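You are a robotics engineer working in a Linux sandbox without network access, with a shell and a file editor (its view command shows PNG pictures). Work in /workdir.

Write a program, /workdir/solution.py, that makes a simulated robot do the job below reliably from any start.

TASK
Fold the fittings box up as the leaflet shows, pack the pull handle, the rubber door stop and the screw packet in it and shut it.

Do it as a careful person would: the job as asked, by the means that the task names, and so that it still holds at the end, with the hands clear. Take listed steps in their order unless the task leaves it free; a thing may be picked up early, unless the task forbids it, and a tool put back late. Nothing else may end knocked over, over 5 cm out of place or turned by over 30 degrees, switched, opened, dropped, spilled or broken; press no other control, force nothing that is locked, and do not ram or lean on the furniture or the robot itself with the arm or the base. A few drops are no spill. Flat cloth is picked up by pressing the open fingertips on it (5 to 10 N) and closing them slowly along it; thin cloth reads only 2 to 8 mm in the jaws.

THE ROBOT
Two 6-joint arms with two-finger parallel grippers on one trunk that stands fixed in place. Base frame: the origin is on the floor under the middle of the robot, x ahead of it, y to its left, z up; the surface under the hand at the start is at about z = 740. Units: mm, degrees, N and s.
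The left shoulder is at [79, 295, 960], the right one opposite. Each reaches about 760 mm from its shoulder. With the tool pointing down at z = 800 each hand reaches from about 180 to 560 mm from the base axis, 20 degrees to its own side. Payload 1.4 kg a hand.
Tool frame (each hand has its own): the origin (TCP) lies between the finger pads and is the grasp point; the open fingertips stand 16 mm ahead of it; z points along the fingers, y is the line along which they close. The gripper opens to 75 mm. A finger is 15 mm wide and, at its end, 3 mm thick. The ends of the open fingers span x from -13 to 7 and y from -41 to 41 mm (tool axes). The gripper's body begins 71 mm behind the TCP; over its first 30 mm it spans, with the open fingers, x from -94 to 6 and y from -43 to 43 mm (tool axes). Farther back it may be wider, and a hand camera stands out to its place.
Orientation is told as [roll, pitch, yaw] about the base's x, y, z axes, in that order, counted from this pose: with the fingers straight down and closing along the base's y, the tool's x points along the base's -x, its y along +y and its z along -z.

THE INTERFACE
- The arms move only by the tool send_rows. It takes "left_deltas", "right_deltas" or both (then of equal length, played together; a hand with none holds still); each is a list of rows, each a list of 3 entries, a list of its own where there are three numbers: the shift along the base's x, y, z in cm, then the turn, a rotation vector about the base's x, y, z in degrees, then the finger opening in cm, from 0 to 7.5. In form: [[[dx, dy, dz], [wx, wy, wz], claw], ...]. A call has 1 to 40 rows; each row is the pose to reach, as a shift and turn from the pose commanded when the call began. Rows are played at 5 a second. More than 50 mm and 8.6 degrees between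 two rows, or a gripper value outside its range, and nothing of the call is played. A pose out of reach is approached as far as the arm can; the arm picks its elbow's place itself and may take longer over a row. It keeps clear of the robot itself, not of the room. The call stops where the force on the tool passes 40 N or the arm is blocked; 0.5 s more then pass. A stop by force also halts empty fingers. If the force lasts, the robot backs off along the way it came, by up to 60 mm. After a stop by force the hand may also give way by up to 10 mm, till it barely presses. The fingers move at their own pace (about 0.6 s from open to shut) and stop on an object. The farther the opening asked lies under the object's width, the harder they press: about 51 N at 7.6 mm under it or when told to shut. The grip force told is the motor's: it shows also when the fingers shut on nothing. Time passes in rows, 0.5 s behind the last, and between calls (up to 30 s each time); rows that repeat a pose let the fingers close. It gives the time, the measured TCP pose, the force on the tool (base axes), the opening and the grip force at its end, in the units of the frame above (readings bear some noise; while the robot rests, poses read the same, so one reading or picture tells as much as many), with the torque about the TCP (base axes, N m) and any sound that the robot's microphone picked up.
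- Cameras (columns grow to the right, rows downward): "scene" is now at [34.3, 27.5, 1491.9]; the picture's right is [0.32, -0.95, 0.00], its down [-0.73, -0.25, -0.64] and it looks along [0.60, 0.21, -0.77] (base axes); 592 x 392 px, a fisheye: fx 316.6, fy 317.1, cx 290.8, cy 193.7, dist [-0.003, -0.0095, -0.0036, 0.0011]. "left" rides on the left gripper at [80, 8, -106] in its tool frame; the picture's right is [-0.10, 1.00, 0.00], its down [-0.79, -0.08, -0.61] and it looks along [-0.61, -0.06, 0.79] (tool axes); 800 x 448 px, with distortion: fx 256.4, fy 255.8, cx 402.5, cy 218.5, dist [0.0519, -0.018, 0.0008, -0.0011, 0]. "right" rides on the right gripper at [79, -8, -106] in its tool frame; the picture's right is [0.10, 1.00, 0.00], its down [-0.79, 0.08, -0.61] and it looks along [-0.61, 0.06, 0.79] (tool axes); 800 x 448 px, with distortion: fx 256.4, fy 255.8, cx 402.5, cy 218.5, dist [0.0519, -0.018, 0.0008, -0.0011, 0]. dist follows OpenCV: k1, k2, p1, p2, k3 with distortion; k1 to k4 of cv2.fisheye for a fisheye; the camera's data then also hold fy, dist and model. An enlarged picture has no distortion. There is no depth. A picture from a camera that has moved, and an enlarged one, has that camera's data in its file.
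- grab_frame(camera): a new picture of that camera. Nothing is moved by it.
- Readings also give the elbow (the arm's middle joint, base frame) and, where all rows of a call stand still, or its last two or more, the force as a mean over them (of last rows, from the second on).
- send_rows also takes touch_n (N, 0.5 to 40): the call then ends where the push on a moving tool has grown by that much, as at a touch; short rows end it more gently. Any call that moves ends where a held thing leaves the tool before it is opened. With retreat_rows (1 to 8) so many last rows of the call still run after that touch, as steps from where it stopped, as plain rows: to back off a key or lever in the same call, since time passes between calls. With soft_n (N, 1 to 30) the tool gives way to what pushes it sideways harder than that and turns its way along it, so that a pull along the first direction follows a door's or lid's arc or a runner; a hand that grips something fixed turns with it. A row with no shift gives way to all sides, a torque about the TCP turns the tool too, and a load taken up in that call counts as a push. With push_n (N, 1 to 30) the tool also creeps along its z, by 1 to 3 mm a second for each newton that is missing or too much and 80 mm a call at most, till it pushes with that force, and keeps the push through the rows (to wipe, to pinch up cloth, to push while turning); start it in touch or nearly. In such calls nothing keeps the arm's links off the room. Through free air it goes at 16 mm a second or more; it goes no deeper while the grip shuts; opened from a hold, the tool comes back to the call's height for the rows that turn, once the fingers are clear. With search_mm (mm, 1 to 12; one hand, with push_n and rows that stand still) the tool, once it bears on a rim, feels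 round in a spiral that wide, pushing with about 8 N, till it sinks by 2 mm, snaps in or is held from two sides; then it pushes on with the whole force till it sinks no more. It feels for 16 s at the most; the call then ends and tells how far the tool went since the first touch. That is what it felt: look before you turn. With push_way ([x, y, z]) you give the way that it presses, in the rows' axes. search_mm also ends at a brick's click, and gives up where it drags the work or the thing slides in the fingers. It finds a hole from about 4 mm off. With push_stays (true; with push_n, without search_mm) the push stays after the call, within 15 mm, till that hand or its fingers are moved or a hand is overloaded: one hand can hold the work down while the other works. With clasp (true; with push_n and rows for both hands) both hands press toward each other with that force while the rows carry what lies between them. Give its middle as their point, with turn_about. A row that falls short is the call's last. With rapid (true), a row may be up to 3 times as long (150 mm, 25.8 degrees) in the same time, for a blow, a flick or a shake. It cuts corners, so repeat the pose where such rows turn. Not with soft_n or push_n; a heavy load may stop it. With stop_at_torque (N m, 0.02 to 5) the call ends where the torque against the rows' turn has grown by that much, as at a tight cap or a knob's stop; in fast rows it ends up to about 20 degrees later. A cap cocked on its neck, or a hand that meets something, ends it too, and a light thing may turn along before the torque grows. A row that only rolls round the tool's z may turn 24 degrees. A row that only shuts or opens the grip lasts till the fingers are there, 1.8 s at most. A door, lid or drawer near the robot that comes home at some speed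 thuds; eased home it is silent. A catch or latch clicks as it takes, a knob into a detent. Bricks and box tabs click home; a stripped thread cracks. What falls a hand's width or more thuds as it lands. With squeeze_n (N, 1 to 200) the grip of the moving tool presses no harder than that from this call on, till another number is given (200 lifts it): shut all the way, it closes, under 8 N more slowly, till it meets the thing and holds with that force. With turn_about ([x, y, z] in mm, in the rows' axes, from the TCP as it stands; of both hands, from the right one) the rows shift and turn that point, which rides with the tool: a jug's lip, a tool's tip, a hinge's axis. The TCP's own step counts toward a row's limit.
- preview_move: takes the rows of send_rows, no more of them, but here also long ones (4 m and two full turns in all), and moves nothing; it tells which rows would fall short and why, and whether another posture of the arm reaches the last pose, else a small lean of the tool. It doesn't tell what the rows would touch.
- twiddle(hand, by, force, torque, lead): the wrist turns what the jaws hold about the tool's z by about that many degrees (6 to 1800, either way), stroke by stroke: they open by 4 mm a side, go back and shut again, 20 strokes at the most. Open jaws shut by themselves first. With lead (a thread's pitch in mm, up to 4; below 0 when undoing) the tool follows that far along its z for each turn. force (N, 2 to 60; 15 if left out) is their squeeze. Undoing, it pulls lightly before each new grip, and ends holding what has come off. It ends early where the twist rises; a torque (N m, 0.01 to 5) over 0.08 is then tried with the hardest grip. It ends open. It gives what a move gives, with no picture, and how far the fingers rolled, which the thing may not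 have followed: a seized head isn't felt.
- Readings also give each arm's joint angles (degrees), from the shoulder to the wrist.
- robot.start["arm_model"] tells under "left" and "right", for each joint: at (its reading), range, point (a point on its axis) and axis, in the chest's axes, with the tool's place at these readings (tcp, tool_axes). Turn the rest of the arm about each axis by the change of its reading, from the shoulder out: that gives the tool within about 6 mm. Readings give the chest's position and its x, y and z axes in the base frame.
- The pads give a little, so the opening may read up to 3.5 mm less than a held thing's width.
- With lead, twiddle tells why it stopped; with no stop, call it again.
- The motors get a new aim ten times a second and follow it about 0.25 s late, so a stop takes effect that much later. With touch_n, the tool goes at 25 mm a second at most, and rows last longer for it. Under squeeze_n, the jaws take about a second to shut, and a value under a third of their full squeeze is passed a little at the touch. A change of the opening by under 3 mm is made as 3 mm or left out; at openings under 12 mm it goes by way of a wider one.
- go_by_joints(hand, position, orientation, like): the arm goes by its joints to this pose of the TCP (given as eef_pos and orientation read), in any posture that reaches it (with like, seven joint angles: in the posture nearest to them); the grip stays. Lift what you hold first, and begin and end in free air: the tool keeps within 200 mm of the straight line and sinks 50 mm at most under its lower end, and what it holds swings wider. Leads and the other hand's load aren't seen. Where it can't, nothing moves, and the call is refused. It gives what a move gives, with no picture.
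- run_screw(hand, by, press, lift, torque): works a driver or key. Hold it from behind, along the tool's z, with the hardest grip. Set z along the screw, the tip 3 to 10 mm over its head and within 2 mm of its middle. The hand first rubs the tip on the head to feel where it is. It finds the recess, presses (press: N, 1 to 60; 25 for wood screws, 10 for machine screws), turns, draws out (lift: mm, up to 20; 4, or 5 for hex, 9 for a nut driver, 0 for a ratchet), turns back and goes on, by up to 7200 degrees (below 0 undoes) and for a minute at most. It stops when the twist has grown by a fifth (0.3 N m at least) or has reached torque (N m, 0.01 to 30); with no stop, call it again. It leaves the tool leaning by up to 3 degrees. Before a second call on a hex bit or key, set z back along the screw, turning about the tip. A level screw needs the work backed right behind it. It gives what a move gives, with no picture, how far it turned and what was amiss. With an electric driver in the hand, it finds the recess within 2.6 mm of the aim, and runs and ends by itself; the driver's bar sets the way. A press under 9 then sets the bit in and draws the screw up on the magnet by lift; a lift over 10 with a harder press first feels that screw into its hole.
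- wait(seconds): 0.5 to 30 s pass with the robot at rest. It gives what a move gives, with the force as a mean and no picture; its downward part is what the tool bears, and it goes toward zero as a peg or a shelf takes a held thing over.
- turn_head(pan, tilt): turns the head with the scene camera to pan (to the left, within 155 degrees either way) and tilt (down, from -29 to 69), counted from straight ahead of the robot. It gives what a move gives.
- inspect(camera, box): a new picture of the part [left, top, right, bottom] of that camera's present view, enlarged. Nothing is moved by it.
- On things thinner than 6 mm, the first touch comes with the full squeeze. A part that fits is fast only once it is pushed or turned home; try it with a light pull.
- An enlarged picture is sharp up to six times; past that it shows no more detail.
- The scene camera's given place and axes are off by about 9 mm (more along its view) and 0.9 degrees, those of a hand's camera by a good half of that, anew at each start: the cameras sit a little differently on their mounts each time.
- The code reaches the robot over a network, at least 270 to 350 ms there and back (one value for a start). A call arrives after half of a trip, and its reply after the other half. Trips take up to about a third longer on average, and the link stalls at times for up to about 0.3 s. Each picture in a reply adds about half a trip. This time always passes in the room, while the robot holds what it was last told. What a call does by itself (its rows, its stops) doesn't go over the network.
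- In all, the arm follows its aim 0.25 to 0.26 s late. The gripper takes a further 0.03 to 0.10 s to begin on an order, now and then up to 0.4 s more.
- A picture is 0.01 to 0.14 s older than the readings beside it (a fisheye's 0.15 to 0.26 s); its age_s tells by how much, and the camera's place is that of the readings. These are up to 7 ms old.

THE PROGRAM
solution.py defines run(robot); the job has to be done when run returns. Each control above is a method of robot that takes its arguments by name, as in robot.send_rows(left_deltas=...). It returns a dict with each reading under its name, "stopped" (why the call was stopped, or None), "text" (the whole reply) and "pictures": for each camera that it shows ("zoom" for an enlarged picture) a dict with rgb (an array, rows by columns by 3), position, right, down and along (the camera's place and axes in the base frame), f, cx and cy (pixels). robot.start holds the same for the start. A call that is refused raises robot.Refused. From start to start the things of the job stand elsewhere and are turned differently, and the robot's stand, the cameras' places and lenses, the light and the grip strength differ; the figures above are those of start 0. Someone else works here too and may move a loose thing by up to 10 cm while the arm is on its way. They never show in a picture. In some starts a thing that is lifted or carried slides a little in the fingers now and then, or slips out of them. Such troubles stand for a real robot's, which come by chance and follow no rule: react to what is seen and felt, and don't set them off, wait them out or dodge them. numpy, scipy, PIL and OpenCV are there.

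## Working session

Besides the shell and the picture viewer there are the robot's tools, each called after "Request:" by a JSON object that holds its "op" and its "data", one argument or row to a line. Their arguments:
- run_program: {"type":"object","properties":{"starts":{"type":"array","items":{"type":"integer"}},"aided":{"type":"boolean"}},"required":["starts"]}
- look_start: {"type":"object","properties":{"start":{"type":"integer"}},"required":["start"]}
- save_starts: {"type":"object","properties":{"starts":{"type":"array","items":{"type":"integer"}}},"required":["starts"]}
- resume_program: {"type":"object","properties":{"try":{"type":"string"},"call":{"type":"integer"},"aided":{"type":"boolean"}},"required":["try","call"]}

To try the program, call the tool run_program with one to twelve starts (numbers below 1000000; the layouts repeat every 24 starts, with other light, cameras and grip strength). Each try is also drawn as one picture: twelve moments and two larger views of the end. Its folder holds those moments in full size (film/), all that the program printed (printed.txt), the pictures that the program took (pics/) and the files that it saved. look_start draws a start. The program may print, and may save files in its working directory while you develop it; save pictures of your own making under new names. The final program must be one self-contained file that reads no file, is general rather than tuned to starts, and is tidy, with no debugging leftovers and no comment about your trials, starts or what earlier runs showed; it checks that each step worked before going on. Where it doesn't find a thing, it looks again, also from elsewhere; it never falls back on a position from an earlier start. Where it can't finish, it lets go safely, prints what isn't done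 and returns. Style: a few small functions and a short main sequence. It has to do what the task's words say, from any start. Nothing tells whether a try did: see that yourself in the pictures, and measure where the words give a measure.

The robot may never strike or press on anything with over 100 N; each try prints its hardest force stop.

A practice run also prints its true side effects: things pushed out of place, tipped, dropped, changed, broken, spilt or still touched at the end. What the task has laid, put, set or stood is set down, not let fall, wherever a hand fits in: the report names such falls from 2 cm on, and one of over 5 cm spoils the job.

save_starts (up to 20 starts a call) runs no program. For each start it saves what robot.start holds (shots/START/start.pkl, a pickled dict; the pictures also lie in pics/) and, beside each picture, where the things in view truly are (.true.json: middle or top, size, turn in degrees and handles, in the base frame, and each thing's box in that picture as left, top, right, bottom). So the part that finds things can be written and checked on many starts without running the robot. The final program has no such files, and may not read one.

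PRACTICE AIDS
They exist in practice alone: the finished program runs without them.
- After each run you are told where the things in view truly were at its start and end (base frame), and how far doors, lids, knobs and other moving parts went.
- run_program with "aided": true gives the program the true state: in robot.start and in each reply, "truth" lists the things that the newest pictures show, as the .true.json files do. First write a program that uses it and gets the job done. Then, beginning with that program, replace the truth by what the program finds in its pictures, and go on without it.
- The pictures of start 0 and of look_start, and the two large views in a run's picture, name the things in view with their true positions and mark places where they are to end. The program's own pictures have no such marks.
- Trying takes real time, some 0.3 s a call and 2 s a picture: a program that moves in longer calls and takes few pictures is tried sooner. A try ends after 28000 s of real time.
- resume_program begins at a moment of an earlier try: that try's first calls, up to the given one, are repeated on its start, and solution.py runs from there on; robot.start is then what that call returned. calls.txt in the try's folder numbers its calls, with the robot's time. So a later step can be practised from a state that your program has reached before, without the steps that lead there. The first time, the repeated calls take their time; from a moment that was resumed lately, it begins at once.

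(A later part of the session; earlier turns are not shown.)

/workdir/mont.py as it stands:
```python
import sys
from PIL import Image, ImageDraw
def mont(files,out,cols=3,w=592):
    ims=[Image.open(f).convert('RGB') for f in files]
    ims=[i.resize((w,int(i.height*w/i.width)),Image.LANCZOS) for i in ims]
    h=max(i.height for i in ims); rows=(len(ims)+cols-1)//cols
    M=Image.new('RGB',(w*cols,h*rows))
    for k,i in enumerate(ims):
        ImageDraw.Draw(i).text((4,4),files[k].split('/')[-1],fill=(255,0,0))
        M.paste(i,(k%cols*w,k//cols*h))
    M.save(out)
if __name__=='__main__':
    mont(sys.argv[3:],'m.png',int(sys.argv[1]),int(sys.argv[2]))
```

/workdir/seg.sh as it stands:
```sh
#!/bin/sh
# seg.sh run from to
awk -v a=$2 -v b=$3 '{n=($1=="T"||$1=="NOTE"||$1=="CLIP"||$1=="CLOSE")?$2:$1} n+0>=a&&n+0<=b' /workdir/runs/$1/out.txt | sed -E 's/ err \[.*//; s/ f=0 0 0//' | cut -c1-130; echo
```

Request:
{"op": "run_program", "data": {
  "starts": [312,314,319,320],
  "aided": true
}}

```text
start 312: the program ran to its end; ended at 1076 s after 444 calls; force stops 0; side effects: none; picture: runs/105_start312/film.png
truly, at the start (base frame, mm): fittings box middle [345.0, -37.0, 741.0], turned 20.0 degrees; pull handle middle [533.0, 265.0, 750.0], turned -34.0 degrees; fittings box inside top [344.0, -36.0, 743.0], turned 20.0 degrees; rubber door stop middle [571.0, 407.0, 750.0], turned -9.0 degrees; screw packet middle [680.0, -237.0, 750.0], turned -61.0 degrees; hanger screw middle [370.0, 553.0, 762.0], turned 0.0 degrees; hanger screw middle [370.0, 578.0, 762.0], turned 0.0 degrees; electric cross screwdriver middle [484.0, 520.0, 899.0], turned -90.0 degrees; hanger screw middle [370.0, 528.0, 762.0], turned 0.0 degrees; hanger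 screw middle [370.0, 503.0, 762.0], turned 0.0 degrees; screw block middle [370.0, 540.0, 750.0], turned -90.0 degrees; way bar (green end pushed in: it drives in; red: o middle [479.0, 520.0, 848.0], slid to 5.0 (shut -5.0, open 5.0); fittings box front wall middle [380.0, -132.0, 741.0], turned to -0.0 degrees (shut 90.0, open 0.0); hub cap middle [300.0, 655.0, 745.0], turned 0.0 degrees; fittings box left side middle [226.0, -81.0, 741.0], turned to 0.0 degrees (shut 90.0, open 0.0); fittings box wall top middle [389.0, -159.0, 741.0], turned to -0.0 degrees (shut 90.0, open 0.0)
truly, at the end (base frame, mm): fittings box middle [389.0, -93.0, 741.0], turned 1.0 degrees; rubber door stop middle [325.0, -104.0, 753.0], turned -38.0 degrees; electric cross screwdriver middle [484.0, 520.0, 899.0], turned -90.0 degrees; screw block middle [370.0, 540.0, 750.0], turned -90.0 degrees; way bar (green end pushed in: it drives in; red: o middle [479.0, 520.0, 848.0], slid to 5.0 (shut -5.0, open 5.0); electric cross screwdriver shaft middle [485.0, 520.0, 795.0], turned to -0.0 degrees (shut 0.0, open 360.0); tool block middle [485.0, 520.0, 775.0], turned -90.0 degrees; fittings box wall top middle [390.0, -166.0, 791.0], turned to 87.6 degrees (shut 90.0, open 0.0); nylon wheel middle [300.0, 780.0, 745.0], turned -90.0 degrees; fittings box front wall middle [390.0, -170.0, 766.0], turned to 89.4 degrees (shut 90.0, open 0.0); fittings box inner wall middle [390.0, -162.0, 767.0], turned to 91.5 degrees (shut 90.0, open 0.0); fittings box lid flap middle [390.0, -158.0, 764.0], turned to 84.7 degrees (shut 90.0, open 0.0); fittings box left side middle [287.0, -94.0, 766.0], turned to 89.7 degrees (shut 90.0, open 0.0)
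truly, parts that move: way bar (green end pushed in: it drives in; red: o slides from -5 (shut) to 5 (open) mm: 5 at the start, 5 to 5 on the way, 5 at the end; fittings box front wall turns from 90 (shut) to 0 (open) degrees: -0 at the start, -0.1 to 90.5 on the way, 89.4 at the end; fittings box left side turns from 90 (shut) to 0 (open) degrees: 0 at the start, 0 to 143.6 on the way, 89.7 at the end; fittings box wall top turns from 90 (shut) to 0 (open) degrees: -0 at the start, -0.4 to 87.7 on the way, 87.6 at the end; electric cross screwdriver shaft turns from 0 (shut) to 360 (open) degrees: -0 at the start, -0 to -0 on the way, -0 at the end; fittings box lid flap turns from 90 (shut) to 0 (open) degrees: 0 at the start, 0 to 106.8 on the way, 84.7 at the end; fittings box left front ear turns from 90 (shut) to 0 (open) degrees: -0 at the start, -20.4 to 140.6 on the way, 89.6 at the end; fittings box lid turns from 90 (shut) to 0 (open) degrees: -0 at the start, -0.1 to 95 on the way, 95 at the end

start 314: the program ran to its end; ended at 1163 s after 450 calls; force stops 0; side effects: none; picture: runs/105_start314/film.png
truly, at the start (base frame, mm): fittings box middle [345.0, 123.0, 741.0], turned 153.0 degrees; pull handle middle [246.0, 372.0, 750.0], turned 102.0 degrees; fittings box inside top [344.0, 121.0, 743.0], turned 153.0 degrees; rubber door stop middle [517.0, 322.0, 750.0], turned 25.0 degrees; screw packet middle [452.0, -214.0, 750.0], turned -142.0 degrees; fittings box lid middle [254.0, -52.0, 741.0], turned to 0.0 degrees (shut 90.0, open 0.0); fittings box back wall middle [298.0, 33.0, 741.0], turned to -0.0 degrees (shut 90.0, open 0.0); fittings box left lid wing middle [356.0, -108.0, 741.0], turned to 0.0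 degrees (shut 90.0, open 0.0); fittings box lid flap middle [212.0, -134.0, 741.0], turned to 0.0 degrees (shut 90.0, open 0.0); fittings box right lid wing middle [150.0, -2.0, 741.0], turned to 0.0 degrees (shut 90.0, open 0.0); fittings box left back ear middle [410.0, -24.0, 741.0], turned to 0.0 degrees (shut 90.0, open 0.0); fittings box right back ear middle [186.0, 91.0, 741.0], turned to 0.0 degrees (shut 90.0, open 0.0); fittings box right front ear middle [279.0, 272.0, 741.0], turned to -0.0 degrees (shut 90.0, open 0.0); fittings box left side middle [457.0, 65.0, 741.0], turned to 0.0 degrees (shut 90.0, open 0.0); fittings box right side middle [232.0, 181.0, 741.0], turned to 0.0 degrees (shut 90.0, open 0.0); fittings box front wall middle [391.0, 213.0, 741.0], turned to -0.0 degrees (shut 90.0, open 0.0)
truly, at the end (base frame, mm): fittings box middle [383.0, 87.0, 741.0], turned 180.0 degrees; electric cross screwdriver middle [434.0, 570.0, 899.0], turned -90.0 degrees; screw block middle [320.0, 590.0, 750.0], turned -90.0 degrees; tool block middle [435.0, 570.0, 775.0], turned -90.0 degrees; hub cap middle [250.0, 705.0, 745.0], turned 0.0 degrees; fittings box lid flap middle [383.0, 151.0, 810.0], turned to 89.3 degrees (shut 90.0, open 0.0); fittings box wall top middle [383.0, 161.0, 791.0], turned to 87.9 degrees (shut 90.0, open 0.0); fittings box front wall middle [383.0, 164.0, 766.0], turned to 89.4 degrees (shut 90.0, open 0.0); fittings box inner wall middle [383.0, 157.0, 767.0], turned to 91.2 degrees (shut 90.0, open 0.0); fittings box right lid wing middle [287.0, 85.0, 793.0], turned to 93.2 degrees (shut 90.0, open 0.0)
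truly, parts that move: fittings box lid turns from 90 (shut) to 0 (open) degrees: 0 at the start, -1 to 78.3 on the way, 78.2 at the end; fittings box back wall turns from 90 (shut) to 0 (open) degrees: -0 at the start, -0 to 90.5 on the way, 85.9 at the end; fittings box left lid wing turns from 90 (shut) to 0 (open) degrees: 0 at the start, -1.1 to 169.9 on the way, 92.2 at the end; fittings box lid flap turns from 90 (shut) to 0 (open) degrees: 0 at the start, 0 to 92.7 on the way, 89.3 at the end; fittings box right lid wing turns from 90 (shut) to 0 (open) degrees: 0 at the start, 0 to 169.8 on the way, 93.2 at the end; fittings box left back ear turns from 90 (shut) to 0 (open) degrees: 0 at the start, -13.7 to 164.7 on the way, 89.3 at the end; fittings box right back ear turns from 90 (shut) to 0 (open) degrees: 0 at the start, -20.4 to 163.9 on the way, 89.3 at the end; fittings box right front ear turns from 90 (shut) to 0 (open) degrees: -0 at the start, -20.4 to 139.9 on the way, 89.6 at the end

start 319: the program ran to its end; ended at 1281 s after 500 calls; force stops 0; side effects: none; picture: runs/105_start319/film.png
truly, at the start (base frame, mm): fittings box middle [442.0, -135.0, 741.0], turned 19.0 degrees; pull handle middle [642.0, 202.0, 750.0], turned 2.0 degrees; fittings box inside top [441.0, -134.0, 743.0], turned 19.0 degrees; rubber door stop middle [462.0, 342.0, 750.0], turned -117.0 degrees; screw packet middle [674.0, -352.0, 750.0], turned -164.0 degrees; fittings box left side middle [322.0, -176.0, 741.0], turned to 0.0 degrees (shut 90.0, open 0.0); fittings box left back ear middle [290.0, -81.0, 741.0], turned to 0.0 degrees (shut 90.0, open 0.0); fittings box left front ear middle [356.0, -273.0, 741.0], turned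 to -0.0 degrees (shut 90.0, open 0.0); hanger screw middle [470.0, 453.0, 762.0], turned 0.0 degrees; hanger screw middle [470.0, 478.0, 762.0], turned 0.0 degrees; hanger screw middle [470.0, 503.0, 762.0], turned 0.0 degrees; hanger screw middle [470.0, 528.0, 762.0], turned 0.0 degrees; screw block middle [470.0, 490.0, 750.0], turned -90.0 degrees; hub cap middle [400.0, 605.0, 745.0], turned 0.0 degrees; fittings box back wall middle [409.0, -40.0, 741.0], turned to -0.0 degrees (shut 90.0, open 0.0); electric cross screwdriver middle [584.0, 470.0, 899.0], turned -90.0 degrees
truly, at the end (base frame, mm): fittings box middle [402.0, -122.0, 741.0], turned 1.0 degrees; pull handle middle [392.0, -83.0, 753.0], turned 0.0 degrees; fittings box inside top [402.0, -121.0, 743.0], turned 1.0 degrees; rubber door stop middle [339.0, -124.0, 753.0], turned -107.0 degrees; screw packet middle [421.0, -131.0, 753.0], turned 174.0 degrees; hub cap middle [400.0, 605.0, 745.0], turned 0.0 degrees; hanger screw middle [470.0, 478.0, 762.0], turned 0.0 degrees; hanger screw middle [470.0, 453.0, 762.0], turned 0.0 degrees; hanger screw middle [470.0, 503.0, 762.0], turned 0.0 degrees; hanger screw middle [470.0, 528.0, 762.0], turned 0.0 degrees; screw block middle [470.0, 490.0, 750.0], turned -90.0 degrees; electric cross screwdriver middle [584.0, 470.0, 899.0], turned -90.0 degrees; fittings box wall top middle [403.0, -196.0, 791.0], turned to 89.2 degrees (shut 90.0, open 0.0); way bar (green end pushed in: it drives in; red: o middle [579.0, 470.0, 848.0], slid to 5.0 (shut -5.0, open 5.0); fittings box front wall middle [403.0, -199.0, 766.0], turned to 89.4 degrees (shut 90.0, open 0.0); fittings box inner wall middle [403.0, -192.0, 767.0], turned to 90.0 degrees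 (shut 90.0, open 0.0)
truly, parts that move: fittings box left side turns from 90 (shut) to 0 (open) degrees: 0 at the start, 0 to 142.4 on the way, 89.4 at the end; fittings box left back ear turns from 90 (shut) to 0 (open) degrees: 0 at the start, -16.8 to 163.2 on the way, 87.8 at the end; fittings box left front ear turns from 90 (shut) to 0 (open) degrees: -0 at the start, -16.9 to 139 on the way, 89.6 at the end; fittings box back wall turns from 90 (shut) to 0 (open) degrees: -0 at the start, -0 to 90.6 on the way, 46.7 at the end; way bar (green end pushed in: it drives in; red: o slides from -5 (shut) to 5 (open) mm: 5 at the start, 5 to 5 on the way, 5 at the end; fittings box lid flap turns from 90 (shut) to 0 (open) degrees: 0 at the start, 0 to 96.2 on the way, 46.7 at the end; fittings box front wall turns from 90 (shut) to 0 (open) degrees: -0 at the start, -0.1 to 90.5 on the way, 89.4 at the end; fittings box wall top turns from 90 (shut) to 0 (open) degrees: -0 at the start, -0.4 to 91.4 on the way, 89.2 at the end

start 320: the program ran to its end; ended at 1146 s after 465 calls; force stops 0; side effects: none; picture: runs/105_start320/film.png
truly, at the start (base frame, mm): fittings box middle [398.0, -134.0, 741.0], turned -16.0 degrees; pull handle middle [604.0, 216.0, 750.0], turned 54.0 degrees; fittings box inside top [398.0, -132.0, 743.0], turned -16.0 degrees; rubber door stop middle [358.0, 370.0, 750.0], turned -144.0 degrees; screw packet middle [543.0, -359.0, 750.0], turned -170.0 degrees; electric cross screwdriver middle [534.0, 470.0, 899.0], turned -90.0 degrees; hanger screw middle [420.0, 503.0, 762.0], turned 0.0 degrees; hanger screw middle [420.0, 478.0, 762.0], turned 0.0 degrees; hanger screw middle [420.0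, 528.0, 762.0], turned 0.0 degrees; hanger screw middle [420.0, 453.0, 762.0], turned 0.0 degrees; screw block middle [420.0, 490.0, 750.0], turned -90.0 degrees; way bar (green end pushed in: it drives in; red: o middle [529.0, 470.0, 848.0], slid to 5.0 (shut -5.0, open 5.0); hub cap middle [350.0, 605.0, 745.0], turned 0.0 degrees; fittings box left side middle [276.0, -99.0, 741.0], turned to 0.0 degrees (shut 90.0, open 0.0); electric cross screwdriver shaft middle [535.0, 470.0, 795.0], turned to -0.0 degrees (shut 0.0, open 360.0); fittings box left front ear middle [249.0, -198.0, 741.0], turned to -0.0 degrees (shut 90.0, open 0.0)
truly, at the end (base frame, mm): fittings box middle [408.0, -94.0, 741.0], turned -1.0 degrees; rubber door stop middle [348.0, -102.0, 753.0], turned -146.0 degrees; hanger screw middle [420.0, 478.0, 762.0], turned 0.0 degrees; hanger screw middle [420.0, 453.0, 762.0], turned 0.0 degrees; hanger screw middle [420.0, 503.0, 762.0], turned 0.0 degrees; hanger screw middle [420.0, 528.0, 762.0], turned 0.0 degrees; hub cap middle [350.0, 605.0, 745.0], turned 0.0 degrees; screw block middle [420.0, 490.0, 750.0], turned -90.0 degrees; electric cross screwdriver middle [534.0, 470.0, 899.0], turned -90.0 degrees; electric cross screwdriver shaft middle [535.0, 470.0, 795.0], turned to -0.0 degrees (shut 0.0, open 360.0); tool block middle [535.0, 470.0, 775.0], turned -90.0 degrees; fittings box wall top middle [407.0, -168.0, 791.0], turned to 88.1 degrees (shut 90.0, open 0.0); fittings box front wall middle [407.0, -171.0, 766.0], turned to 89.4 degrees (shut 90.0, open 0.0); fittings box inner wall middle [407.0, -164.0, 767.0], turned to 91.1 degrees (shut 90.0, open 0.0); fittings box lid flap middle [407.0, -160.0, 764.0],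 turned to 84.6 degrees (shut 90.0, open 0.0); nylon wheel middle [350.0, 805.0, 745.0], turned -90.0 degrees
truly, parts that move: way bar (green end pushed in: it drives in; red: o slides from -5 (shut) to 5 (open) mm: 5 at the start, 5 to 5 on the way, 5 at the end; fittings box left side turns from 90 (shut) to 0 (open) degrees: 0 at the start, 0 to 142.2 on the way, 89.7 at the end; electric cross screwdriver shaft turns from 0 (shut) to 360 (open) degrees: -0 at the start, -0 to -0 on the way, -0 at the end; fittings box left front ear turns from 90 (shut) to 0 (open) degrees: -0 at the start, -16.5 to 140.2 on the way, 89.6 at the end; fittings box inner wall turns from 90 (shut) to 0 (open) degrees: -0 at the start, -3.8 to 116.9 on the way, 91.1 at the end; fittings box wall top turns from 90 (shut) to 0 (open) degrees: -0 at the start, -0.1 to 88.2 on the way, 88.1 at the end; fittings box front wall turns from 90 (shut) to 0 (open) degrees: -0 at the start, -0.1 to 90.6 on the way, 89.4 at the end; fittings box left lid wing turns from 90 (shut) to 0 (open) degrees: 0 at the start, 0 to 171.1 on the way, 94.1 at the end
```

```bash
cd /workdir && d=runs/104_start312/pics; python3 mont.py 3 560 $d/034_zoom.png $d/110_zoom.png $d/114_zoom.png $d/138_zoom.png $d/166_zoom.png $d/201_zoom.png
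```

```text
(no output)
```

View /workdir/m.png

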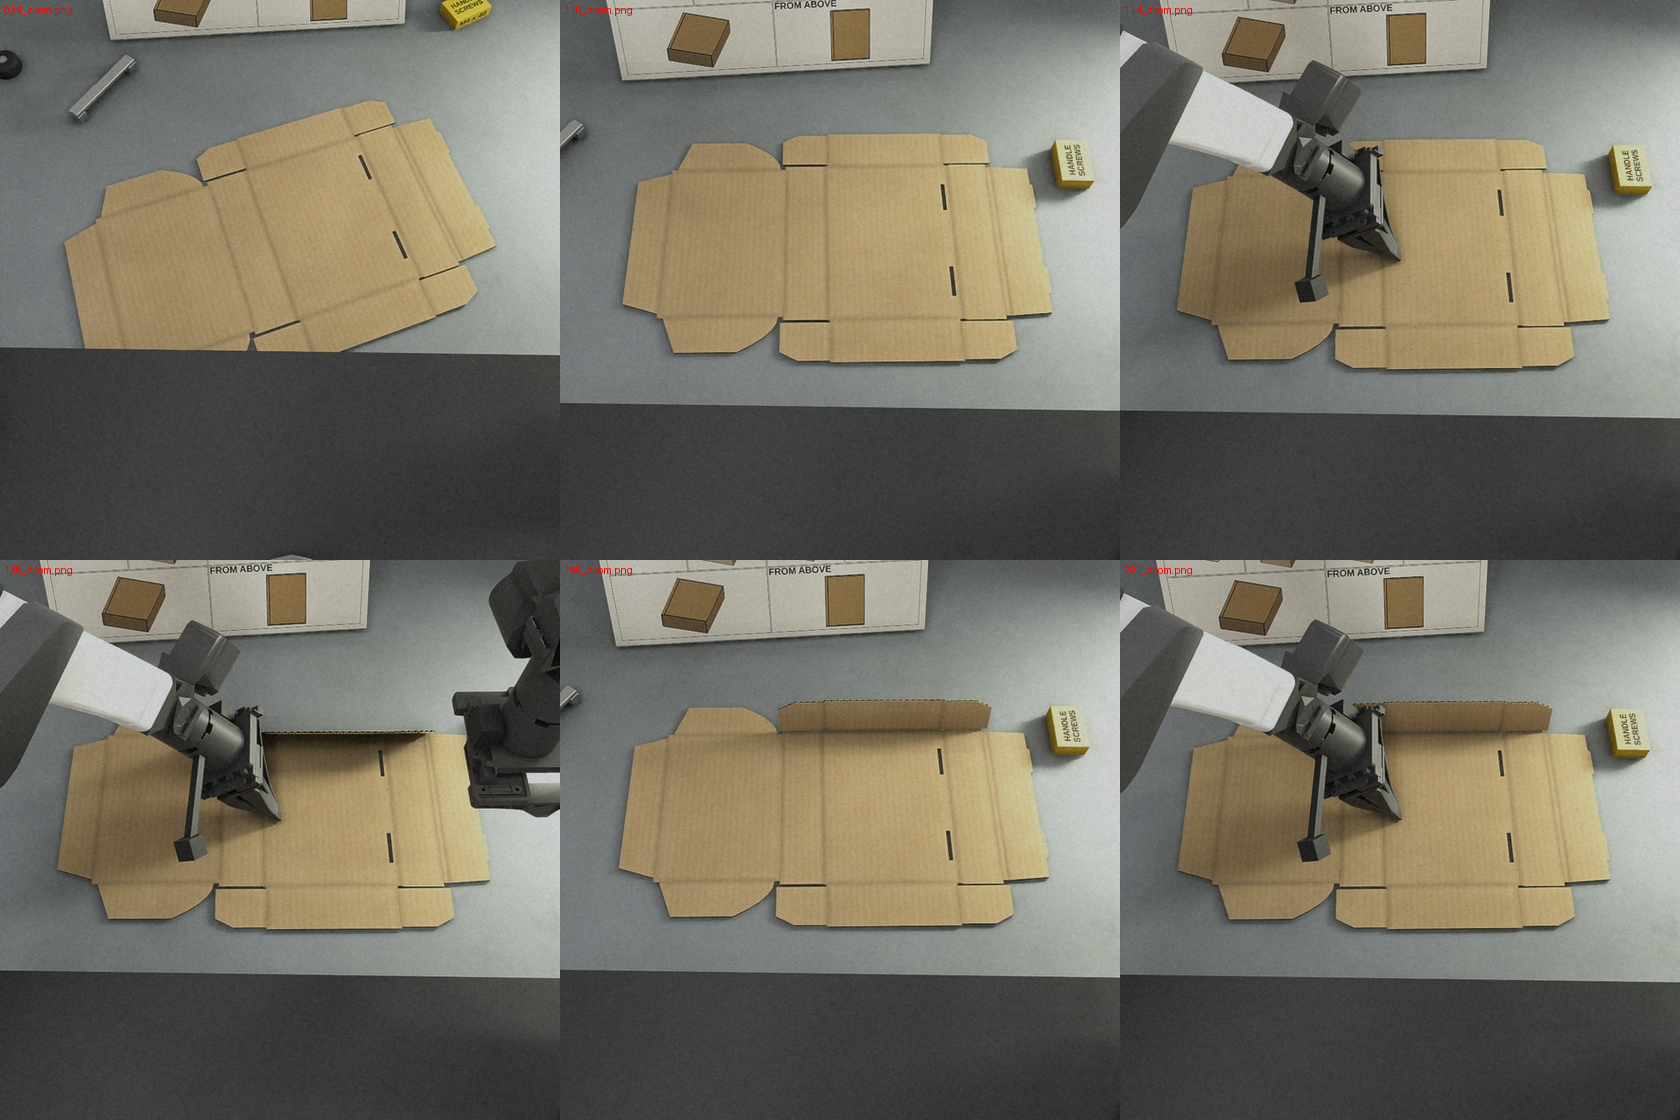

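```bash
cd /workdir && for s in 312 314 319 320; do echo == $s; grep -E "^(FAILED|GAVE|LOOKFAIL|CHECKPOINT|shares)" runs/105_start$s/out.txt | cut -c1-220; done; echo; sed -n '/CHECKPOINT pack/,$p' runs/105_start314/out.txt | sed -E 's/ err \[.*//; s/ f=0 0 0//' | cut -c1-140
```

```text
== 312
shares [0.99, 0.99, 0.99, 0.99, 0.99, 0.84, 0.88, 0.94, 0.88, 1.0, 1.0, 1.0] [ 3.5 -2.3  0.2] [485.4 516.5   0. ]
CHECKPOINT calibrate 25 t=54
CHECKPOINT clear_table 65 t=148
CHECKPOINT fold_sides 137 t=300
CHECKPOINT fold_back_ears 161 t=368
CHECKPOINT fold_front_ears 185 t=437
FAILED 235 the front wall's tabs are not in their slots 
CHECKPOINT fold_front 263 t=605
CHECKPOINT raise_back 287 t=676
CHECKPOINT fold_wings_and_flap 346 t=792
CHECKPOINT pack 411 t=978
CHECKPOINT shut 443 t=1063
== 314
shares [1.0, 1.0, 1.0, 0.99, 0.99, 0.83, 0.89, 0.92, 0.94, 1.0, 1.0, 1.0] [ 5.8 -3.4 -0.4] [441.8 562.5   0. ]
CHECKPOINT calibrate 25 t=54
CHECKPOINT clear_table 47 t=101
CHECKPOINT fold_sides 135 t=313
CHECKPOINT fold_back_ears 159 t=381
CHECKPOINT fold_front_ears 183 t=450
CHECKPOINT fold_front 230 t=562
CHECKPOINT raise_back 258 t=645
CHECKPOINT fold_wings_and_flap 357 t=902
CHECKPOINT pack 413 t=1057
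CHECKPOINT shut 449 t=1149
== 319
shares [1.0, 1.0, 1.0, 0.99, 0.98, 0.81, 0.88, 0.89, 0.88, 1.0, 1.0, 1.0] [-0.5 -2.  -0.4] [593.  473.5   0. ]
CHECKPOINT calibrate 25 t=54
CHECKPOINT clear_table 47 t=104
CHECKPOINT fold_sides 124 t=275
CHECKPOINT fold_back_ears 148 t=344
CHECKPOINT fold_front_ears 172 t=413
CHECKPOINT fold_front 219 t=528
CHECKPOINT raise_back 249 t=620
CHECKPOINT fold_wings_and_flap 304 t=735
CHECKPOINT pack 389 t=971
FAILED 421 the lid is not shut 
FAILED 455 the lid is not shut 
FAILED 499 the lid is not shut 
GAVE UP the lid is not shut
== 320
shares [1.0, 1.0, 1.0, 0.99, 0.96, 0.87, 0.9, 0.9, 0.89, 1.0, 1.0, 1.0] [-8.3  0.4  0.8] [522.2 475.7   0. ]
CHECKPOINT calibrate 25 t=53
CHECKPOINT clear_table 47 t=102
CHECKPOINT fold_sides 121 t=266
CHECKPOINT fold_back_ears 145 t=334
CHECKPOINT fold_front_ears 169 t=403
FAILED 225 the front wall's tabs are not in their slots 
FAILED 253 the front wall's tabs are not in their slots 
CHECKPOINT fold_front 281 t=654
CHECKPOINT raise_back 305 t=727
CHECKPOINT fold_wings_and_flap 376 t=891
CHECKPOINT pack 432 t=1048
CHECKPOINT shut 464 t=1133

CHECKPOINT pack 413 t=1057
414 l at=0 -60 63 o=92 0 48 d=0 0 -1 F=-1 1 -1 g=60
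415 l at=0 -60 52 o=92 0 48 d=-1 1 3 f=0 0 -12 F=-1 1 -16 g=59
   T 416 lid=0 | saw  fit 0.99
417 r at=-65 300 65 o=180 0 -52 d=-1 1 0 F=-1 1 -1 g=0
418 r at=-10 7 99 o=180 0 -52 d=-3 -2 -3 f=0 0 -2 F=0 -1 -4 g=0
   T 419 back=90 lid=56 fbe=90 
420 l at=-10 -22 143 o=180 0 20 d=1 0 0 F=4 2 0 g=74
421 l at=-10 -28 114 o=180 0 15 d=0 0 -2 f=0 -1 -1 F=1 -2 -2 g=74
422 r at=-10 100 38 o=180 0 -60 d=-3 1 -2 F=0 -1 -2 g=0
423 r at=-10 80 38 o=180 0 -60 d=-2 -2 0 F=3 -2 -3 g=0
   T 424 lid=60 
425 l at=-10 2 98 o=180 0 -10 d=0 -4 -2 f=0 0 -2 F=-5 -3 0 g=74
425 r at=-10 80 38 o=180 0 -60 d=1 -1 1 f=0 -2 0 F=-3 1 2 g=0
   T 426 lid=62 flap=50 
427 l at=-10 14 91 o=180 0 -5 d=-1 -4 -4 f=0 3 -4 F=-5 1 -1 g=74
427 r at=-10 80 38 o=180 0 -60 d=-1 -2 0 f=0 -6 -1 F=-2 -2 0 g=0
   T 428 back=88 lid=69 flap=70 
CLOSE 429 14
429 l at=-10 21 86 o=180 0 -5 d=0 -4 -5 f=0 6 -6 F=2 9 -5 g=74
429 r at=-10 80 38 o=180 0 -60 d=-3 -2 0 f=0 -9 -2 F=2 -7 -1 g=0
   T 430 lid=72 flap=90 
CLOSE 431 18
431 l at=-10 13 68 o=180 0 7 d=-1 0 6 f=0 7 -4 F=-3 4 -6 g=74
431 r at=-10 80 38 o=180 0 -60 d=-1 -2 0 f=0 -9 -2 F=2 -5 2 g=0
   T 432 lid=78 
433 l at=-10 -4 69 o=180 0 4 d=0 8 5 f=0 0 -2 F=0 -2 0 g=74
433 r at=-10 80 38 o=180 0 -60 d=0 0 1 f=0 -1 0 F=3 0 0 g=0
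   T 434  
435 l at=-10 -7 56 o=180 0 -12 d=1 9 17 f=0 0 -6 F=3 2 -13 g=73
435 r at=-10 80 38 o=180 0 -60 d=0 -3 1 f=0 -1 0 F=-3 0 1 g=0
   T 436 y=87 
CLOSE 437 23
437 l at=-10 21 86 o=180 0 -2 d=2 -7 -10 f=0 9 -7 F=-4 4 -3 g=74
437 r at=-10 80 38 o=180 0 -60 d=-4 -6 2 f=0 -12 -2 F=-1 -5 -1 g=0
   T 438 back=86 
CLOSE 439 20
439 l at=-10 13 68 o=180 0 7 d=1 -2 8 f=0 10 -5 F=-4 7 -9 g=74
439 r at=-10 80 38 o=180 0 -60 d=-3 -5 0 f=0 -12 -2 F=-1 -4 0 g=0
   T 440  
441 l at=-10 -4 69 o=180 0 4 d=2 5 5 f=0 0 -2 F=1 -2 1 g=74
441 r at=-10 80 38 o=180 0 -60 d=-3 -1 0 f=0 -1 0 F=1 0 -1 g=0
   T 442 x=383 
443 l at=-10 -7 56 o=180 0 -12 d=2 9 17 f=0 0 -6 F=3 2 -13 g=73
443 r at=-10 80 38 o=180 0 -60 d=-1 -2 1 f=0 -1 0 F=-2 0 2 g=0
   T 444  
445 r at=-10 100 40 o=180 0 -60 d=0 1 0 F=-2 1 3 g=0
446 r at=0 335 115 o=180 0 0 d=0 1 1 F=1 0 2 g=0
447 l at=0 -205 115 o=180 0 0 d=0 0 1 F=4 -1 1 g=74
   T 449  | saw back=85 lid=83(78) flap=100(89) fit 0.90
CHECKPOINT shut 449 t=1149
450 l at=-176 -385 250 o=180 0 0 d=2 -1 -1 F=3 -3 1 g=74
450 r at=-168 555 250 o=180 0 0 d=-2 2 0 F=3 3 2 g=0
```

```bash
cd /workdir && sed -n '/CHECKPOINT pack/,$p' runs/105_start319/out.txt | sed -E 's/ err \[.*//; s/ f=0 0 0//' | cut -c1-140 | head -70; echo; sed -n '/CHECKPOINT pack/,$p' runs/105_start320/out.txt | sed -E 's/ err \[.*//; s/ f=0 0 0//' | cut -c1-140 | head -60
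```

```text
CHECKPOINT pack 389 t=971
390 r at=0 -60 63 o=92 0 48 d=-1 1 0 F=-1 1 -2 g=60
391 r at=0 -60 52 o=92 0 48 d=0 -2 2 f=0 0 -12 F=-1 0 -16 g=60
   T 392 back=33 | saw  fit 1.00
393 l at=-65 300 65 o=180 0 -52 d=1 0 -1 F=0 0 -2 g=0
394 l at=-10 7 99 o=180 0 -52 d=-2 0 -1 f=0 0 -2 F=-1 0 -4 g=0
   T 395 back=90 lid=56 nbe=90 
396 r at=-10 -22 143 o=180 0 20 d=1 0 0 F=4 2 1 g=74
397 r at=-10 -28 114 o=180 0 15 d=-2 -2 -4 f=0 -1 -1 F=1 -1 -2 g=74
398 l at=-10 100 38 o=180 0 -60 d=-3 0 -1 F=1 0 -2 g=0
399 l at=-10 80 38 o=180 0 -60 d=-1 -2 1 F=2 -2 -2 g=0
   T 400 lid=62 
401 r at=-10 2 98 o=180 0 -10 d=0 -3 -2 f=0 0 -2 F=-6 -4 -2 g=74
401 l at=-10 80 38 o=180 0 -60 d=-1 -1 -1 f=0 -2 0 F=1 0 -1 g=0
   T 402  
403 r at=-10 14 91 o=180 0 -5 d=-1 -4 -5 f=0 3 -4 F=-4 0 -2 g=74
403 l at=-10 80 38 o=180 0 -60 d=-1 -5 2 f=0 -6 -1 F=-1 -2 1 g=0
   T 404 lid=67 flap=70 
CLOSE 405 15
405 r at=-10 21 86 o=180 0 -5 d=0 -2 -5 f=0 6 -6 F=4 8 -4 g=75
405 l at=-10 80 38 o=180 0 -60 d=-4 -2 -1 f=0 -9 -2 F=-1 -5 1 g=0
   T 406 back=85 lid=73 flap=85 fbe=89 
407 r at=-10 13 68 o=180 0 7 d=-1 -1 8 f=0 7 -4 F=-3 3 -7 g=75
407 l at=-10 80 38 o=180 0 -60 d=-3 -3 -1 f=0 -9 -2 F=4 -6 -1 g=0
   T 408 lid=78 
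409 r at=-10 -4 69 o=180 0 4 d=1 -4 4 f=0 0 -2 F=2 0 0 g=74
409 l at=-10 80 38 o=180 0 -60 d=-1 0 0 f=0 -1 0 F=2 -1 1 g=0
   T 410 back=90 flap=53 
411 r at=-10 -7 56 o=180 0 -12 d=0 -1 2 f=0 0 -6 F=3 3 -7 g=74
411 l at=-10 80 38 o=180 0 -60 d=1 0 0 f=0 -1 0 F=2 0 1 g=0
   T 412 lid=86 flap=31 
413 r at=-10 -8 52 o=180 0 -13 d=1 0 4 f=0 0 -10 F=2 2 -13 g=74
413 l at=-10 80 38 o=180 0 -60 d=1 0 0 f=0 -1 0 F=-2 2 1 g=0
   T 414 lid=89 flap=14 
415 l at=-10 80 38 o=180 0 -60 d=-2 -3 2 f=0 -5 -1 F=-1 0 -1 g=0
   T 416 flap=12 
417 l at=-10 100 40 o=180 0 -60 d=1 0 0 F=-3 1 3 g=0
418 l at=0 335 115 o=180 0 0 d=0 1 2 F=2 0 1 g=0
419 r at=0 -205 115 o=180 0 0 d=0 0 0 F=3 0 1 g=74
   T 421 back=49 lid=52 flap=26 | saw back=51 lid=48(52) flap=46(26) fit 0.80
FAILED 421 the lid is not shut 
422 l at=-180 559 250 o=180 0 0 d=1 2 0 F=2 3 3 g=0
422 r at=-175 -381 250 o=180 0 0 d=-1 -4 1 F=2 -2 1 g=74
   T 423  | saw  fit 1.00
424 r at=0 -60 63 o=92 0 48 d=0 1 0 F=-1 0 -2 g=59
425 r at=0 -60 52 o=92 0 48 d=-1 -1 2 f=0 0 -12 F=-2 0 -15 g=59
   T 426 nbe=88 | saw  fit 1.00
427 l at=-65 300 65 o=180 0 -52 d=0 0 0 F=0 0 -1 g=0
428 l at=-10 7 99 o=180 0 -52 d=-3 -1 53 f=0 0 -2 F=2 -10 -17 g=0
   T 429 back=67 lid=59 nbe=102 y=-90 tilt=8 
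430 r at=-10 -22 143 o=180 0 20 d=-1 -37 -10 F=7 13 -2 g=73
431 r at=-10 -28 114 o=180 0 15 d=-2 -28 -11 f=0 -1 -1 F=1 5 -3 g=74
432 l at=-10 100 38 o=180 0 -60 d=0 0 0 F=-1 -1 -2 g=0
433 l at=-10 80 38 o=180 0 -60 d=-1 0 0 F=4 -3 -3 g=0
   T 434 back=52 lid=54 flap=39 fbe=92 nbe=88 nw=93 x=402 y=-116 tilt=0 
435 r at=-10 2 98 o=180 0 -10 d=2 1 -5 f=0 0 -2 F=-5 -3 0 g=74
435 l at=-10 80 38 o=180 0 -60 d=0 -2 1 f=0 -2 0 F=2 -1 -2 g=0
   T 436 lid=48 
437 r at=-10 14 91 o=180 0 -5 d=4 15 -6 f=0 3 -4 F=-5 -3 0 g=74
437 l at=-10 80 38 o=180 0 -60 d=-1 -4 1 f=0 -6 -1 F=1 -1 0 g=0
   T 438  
439 r at=-10 21 86 o=180 0 -5 d=7 24 -10 f=0 6 -6 F=4 4 -1 g=74
439 l at=-10 80 38 o=180 0 -60 d=-4 -6 1 f=0 -9 -2 F=0 -1 -1 g=0
   T 440 lid=40 y=-119 
441 r at=-10 13 68 o=180 0 7 d=5 31 2 f=0 7 -4 F=-5 -3 1 g=74
441 l at=-10 80 38 o=180 0 -60 d=-4 -7 1 f=0 -9 -2 F=-1 -1 -1 g=0
   T 442 lid=43 
443 r at=-10 -4 69 o=180 0 4 d=0 -6 -4 f=0 0 -2 F=0 0 3 g=74
443 l at=-10 80 38 o=180 0 -60 d=-1 -2 0 f=0 -1 0 F=0 1 0 g=0
   T 444  

CHECKPOINT pack 432 t=1048
433 r at=0 -60 63 o=92 0 48 d=-1 0 0 F=0 1 -2 g=60
434 r at=0 -60 52 o=92 0 48 d=-1 -1 1 f=0 0 -12 F=0 4 -18 g=60
   T 435 lid=0 | saw  fit 0.98
436 l at=-65 300 65 o=180 0 -52 d=0 0 -1 F=0 1 -2 g=0
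437 l at=-10 7 99 o=180 0 -52 d=-2 0 -2 f=0 0 -2 F=0 0 -4 g=0
   T 438 back=90 lid=57 fbe=90 nbe=90 
439 r at=-10 -22 143 o=180 0 20 d=1 -1 -1 F=4 1 0 g=74
440 r at=-10 -28 114 o=180 0 15 d=-2 -3 -3 f=0 -1 -1 F=1 -2 -2 g=74
441 l at=-10 100 38 o=180 0 -60 d=-1 1 -1 F=0 0 -3 g=0
442 l at=-10 80 38 o=180 0 -60 d=-1 -1 0 F=3 -1 -2 g=0
   T 443 lid=61 
444 r at=-10 2 98 o=180 0 -10 d=-1 -4 -3 f=0 0 -2 F=-4 -3 1 g=74
444 l at=-10 80 38 o=180 0 -60 d=2 -1 2 f=0 -2 0 F=-2 1 2 g=0
   T 445 flap=51 
446 r at=-10 14 91 o=180 0 -5 d=-2 -3 -5 f=0 3 -4 F=-3 0 -1 g=74
446 l at=-10 80 38 o=180 0 -60 d=-2 -3 -1 f=0 -6 -1 F=1 -2 -1 g=0
   T 447 back=87 lid=69 flap=71 
CLOSE 448 7
448 r at=-10 21 86 o=180 0 -5 d=-1 -2 -6 f=0 6 -6 F=3 8 -4 g=75
448 l at=-10 80 38 o=180 0 -60 d=-1 -2 0 f=0 -9 -2 F=3 -5 0 g=0
   T 449 back=85 lid=73 flap=92 
450 r at=-10 13 68 o=180 0 7 d=-2 1 -2 f=0 7 -4 F=-4 4 -2 g=75
450 l at=-10 80 38 o=180 0 -60 d=0 -3 1 f=0 -9 -2 F=3 -6 -2 g=0
   T 451 lid=83 
452 r at=-10 -4 69 o=180 0 4 d=-1 0 -2 f=0 0 -2 F=0 -1 1 g=74
452 l at=-10 80 38 o=180 0 -60 d=1 0 0 f=0 -1 0 F=-2 0 1 g=0
   T 453 back=87 
454 r at=-10 -7 56 o=180 0 -12 d=-2 -2 -7 f=0 0 -6 F=5 3 -4 g=74
454 l at=-10 80 38 o=180 0 -60 d=-1 -2 1 f=0 -1 0 F=-3 2 0 g=0
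   T 455 lid=95 flap=85 
456 r at=-10 -8 52 o=180 0 -13 d=-1 -2 -4 f=0 0 -10 F=3 2 -8 g=74
456 l at=-10 80 38 o=180 0 -60 d=0 -1 1 f=0 -1 0 F=3 0 1 g=0
   T 457  
458 l at=-10 80 38 o=180 0 -60 d=0 -4 1 f=0 -5 -1 F=-1 -1 -1 g=0
   T 459  
460 l at=-10 100 40 o=180 0 -60 d=3 0 0 F=-5 2 4 g=0
461 l at=0 335 115 o=180 0 0 d=1 0 2 F=1 1 2 g=0
462 r at=0 -205 115 o=180 0 0 d=-1 2 1 F=5 -2 1 g=74
   T 464  | saw back=85 lid=95 flap=88(85) fit 0.92
CHECKPOINT shut 464 t=1133
465 l at=-191 561 250 o=181 0 0 d=-3 2 0 F=2 3 2 g=0
465 r at=-179 -379 250 o=181 0 0 d=1 -3 0 F=2 -3 3 g=74
```

```bash
cd /workdir && ./seg.sh 105_start320 121 281 | grep -E "^   T|FAIL|NOTE" | cut -c1-150; echo; ./seg.sh 105_start320 194 225
```

```text
   T 124 nfe=-3 | saw  fit 0.99
   T 125  | saw nbe=-4 fit 0.99
   T 134 ns=79 nbe=88 | saw ns=78 nbe=88 fit 0.95
   T 135  | saw fbe=0 fit 0.95
   T 144 fs=79 fbe=88 | saw fs=78 fbe=86 fit 0.94
   T 148  | saw  fit 0.98
   T 149  | saw nfe=-4 fit 1.00
   T 158 ns=76 nfe=75 | saw ns=74 nfe=78 fit 0.97
   T 159  | saw ffe=0 fit 0.97
   T 168 fs=75 | saw fs=76 ffe=74 fit 0.95
   T 172 y=-87 | saw  fit 0.98
   T 181 front=87 top=9 inner=26 ffe=89 nfe=89 
   T 184 front=42 top=1 inner=15 ffe=74 nfe=75 | saw front=40 top=14(1) inner=6(15) fit 0.99
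   T 189 front=46 top=9 inner=6 
   T 191 front=44 top=75 inner=20 
   T 195 front=41 top=40 inner=11 | saw front=48(41) top=28(40) inner=12 fit 1.00
   T 198 front=73 top=78 inner=37 fs=91 ffe=98 ns=91 nfe=94 
   T 200 top=72 inner=27 fs=85 ffe=87 ns=86 nfe=87 
   T 202 front=79 top=57 inner=69 fs=90 ffe=89 ns=90 nfe=89 
   T 204 front=89 top=77 inner=92 
   T 206 top=70 inner=110 fs=88 ns=88 x=406 y=-98 yaw=-2 
   T 208 front=90 
   T 210 top=75 inner=105 
   T 212 top=68 inner=112 
   T 214 top=75 inner=105 
   T 216 top=64 inner=116 
   T 218 top=74 inner=106 back=2 tilt=2 
   T 220 top=63 inner=117 back=0 tilt=0 
   T 222 top=73 inner=107 
   T 225 front=52 top=41 inner=70 fs=83 ns=84 nfe=83 | saw front=48(52) top=77(41) inner=33(70) ns=74(84) fs=76(83) nfe=78(83) ffe
   T 228  | saw  fit 0.90
   T 231 ffe=82 | saw  fit 0.88
   T 234 front=65 top=47 inner=73 fs=91 ffe=95 ns=90 nfe=90 
   T 236 front=52 top=42 inner=70 fs=84 ffe=82 ns=84 nfe=83 
   T 238  
   T 240 front=41 fs=82 ffe=77 nfe=80 
   T 242 front=52 top=48 inner=-1 fs=78 ns=80 
   T 244 front=70 top=30 inner=-4 fs=76 ffe=84 nfe=84 
   T 246  
   T 248  
   T 250  
   T 253 front=52 top=34 inner=16 ns=78 nfe=78 | saw front=52 top=35 inner=15 ns=74(78) fs=76 nfe=78 ffe=74 fit 1.00
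   T 256  | saw  fit 0.98
   T 259 ffe=76 | saw  fit 0.98
   T 262 front=75 top=53 inner=68 fs=92 ffe=99 ns=89 nfe=88 
   T 264 front=71 inner=52 fs=84 ffe=86 ns=85 
   T 266 front=80 top=42 inner=87 fs=90 ffe=89 ns=90 
   T 268 front=81 top=39 inner=92 
   T 270 front=90 top=69 inner=111 
   T 272 top=71 inner=109 
NOTE 273 ['heard: click, click']
   T 274 top=80 inner=101 
   T 277  | saw front=90 top=80 inner=100 ns=90 fs=90 nfe=90 ffe=90 fit 1.00

194 r at=0 -205 115 o=180 0 0 d=-1 0 0 F=5 -1 2 g=36
   T 195 front=41 top=40 inner=11 | saw front=48(41) top=28(40) inner=12 fit 1.00
196 r at=-10 -132 66 o=180 0 0 d=0 -2 -1 F=-1 1 -1 g=66
197 r at=-10 -57 41 o=180 0 0 d=1 8 5 f=0 -2 -8 F=0 -2 -12 g=66
   T 198 front=73 top=78 inner=37 fs=91 ffe=98 ns=91 nfe=94 
199 r at=-10 -43 61 o=180 0 0 d=0 -4 -1 f=0 0 -2 F=0 2 0 g=66
   T 200 top=72 inner=27 fs=85 ffe=87 ns=86 nfe=87 
201 r at=-10 -49 31 o=180 0 0 d=1 2 7 f=0 -2 -9 F=0 -2 -14 g=66
   T 202 front=79 top=57 inner=69 fs=90 ffe=89 ns=90 nfe=89 
203 r at=-10 -56 22 o=180 0 0 d=-1 -2 -5 f=0 -5 -4 F=0 -4 -2 g=66
   T 204 front=89 top=77 inner=92 
205 r at=-10 -71 22 o=180 0 0 d=1 4 -5 f=0 -4 -2 F=1 -6 1 g=8
   T 206 top=70 inner=110 fs=88 ns=88 x=406 y=-98 yaw=-2 
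207 r at=-10 -73 17 o=180 0 0 d=0 -9 0 F=3 5 -1 g=8
   T 208 front=90 
209 r at=-10 -73 17 o=180 0 -14 d=0 -15 -2 f=0 -8 -8 F=0 0 -7 g=16
   T 210 top=75 inner=105 
211 r at=-10 -73 17 o=180 0 0 d=0 -9 0 F=5 5 -1 g=8
   T 212 top=68 inner=112 
213 r at=-10 -73 17 o=180 0 -18 d=-1 -14 2 f=0 -8 -8 F=1 2 -9 g=17
   T 214 top=75 inner=105 
215 r at=-10 -73 17 o=180 0 0 d=1 -9 0 F=2 5 -1 g=8
   T 216 top=64 inner=116 
217 r at=-10 -73 17 o=180 0 -22 d=0 -14 5 f=0 -8 -8 F=0 2 -10 g=18
   T 218 top=74 inner=106 back=2 tilt=2 
219 r at=-10 -73 17 o=180 0 0 d=1 -9 0 F=3 5 -1 g=8
   T 220 top=63 inner=117 back=0 tilt=0 
221 r at=-10 -73 17 o=180 0 -22 d=0 -15 1 f=0 -8 -8 F=1 2 -9 g=20
   T 222 top=73 inner=107 
223 r at=-10 -73 17 o=180 0 0 d=2 3 1 F=-4 -2 0 g=36
224 r at=0 -205 115 o=180 0 0 d=0 -4 1 F=-1 0 1 g=36
   T 225 front=52 top=41 inner=70 fs=83 ns=84 nfe=83 | saw front=48(52) top=77(41) inner=33(70) ns=74(84) fs=76(83) nfe=78(83) ffe
```

```bash
cd /workdir && sed -n '414,440p' runs/104_start319/calls.txt | cut -c1-200; a=runs/104_start319/pics; b=runs/104_start320/pics; python3 mont.py 4 430 $a/413_zoom.png $a/436_zoom.png $a/461_zoom.png $a/497_zoom.png $b/410_zoom.png $b/433_zoom.png $b/438_zoom.png $b/458_zoom.png
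```

```text
414 1189.7 s send_rows
415 1192.0 s send_rows
416 1196.5 s send_rows
417 1196.9 s inspect
418 1204.4 s send_rows
419 1207.0 s send_rows
420 1209.4 s send_rows
421 1213.8 s send_rows
422 1214.2 s inspect
423 1221.8 s send_rows
424 1224.2 s send_rows
425 1224.5 s inspect
426 1231.5 s send_rows
427 1237.2 s send_rows
428 1244.1 s send_rows
429 1246.0 s send_rows
430 1249.3 s send_rows
431 1250.8 s send_rows
432 1257.2 s send_rows
433 1259.1 s send_rows
434 1260.6 s send_rows
435 1263.1 s send_rows
436 1265.2 s send_rows
437 1268.1 s send_rows
438 1269.5 s send_rows
439 1271.0 s send_rows
440 1272.4 s send_rows
```

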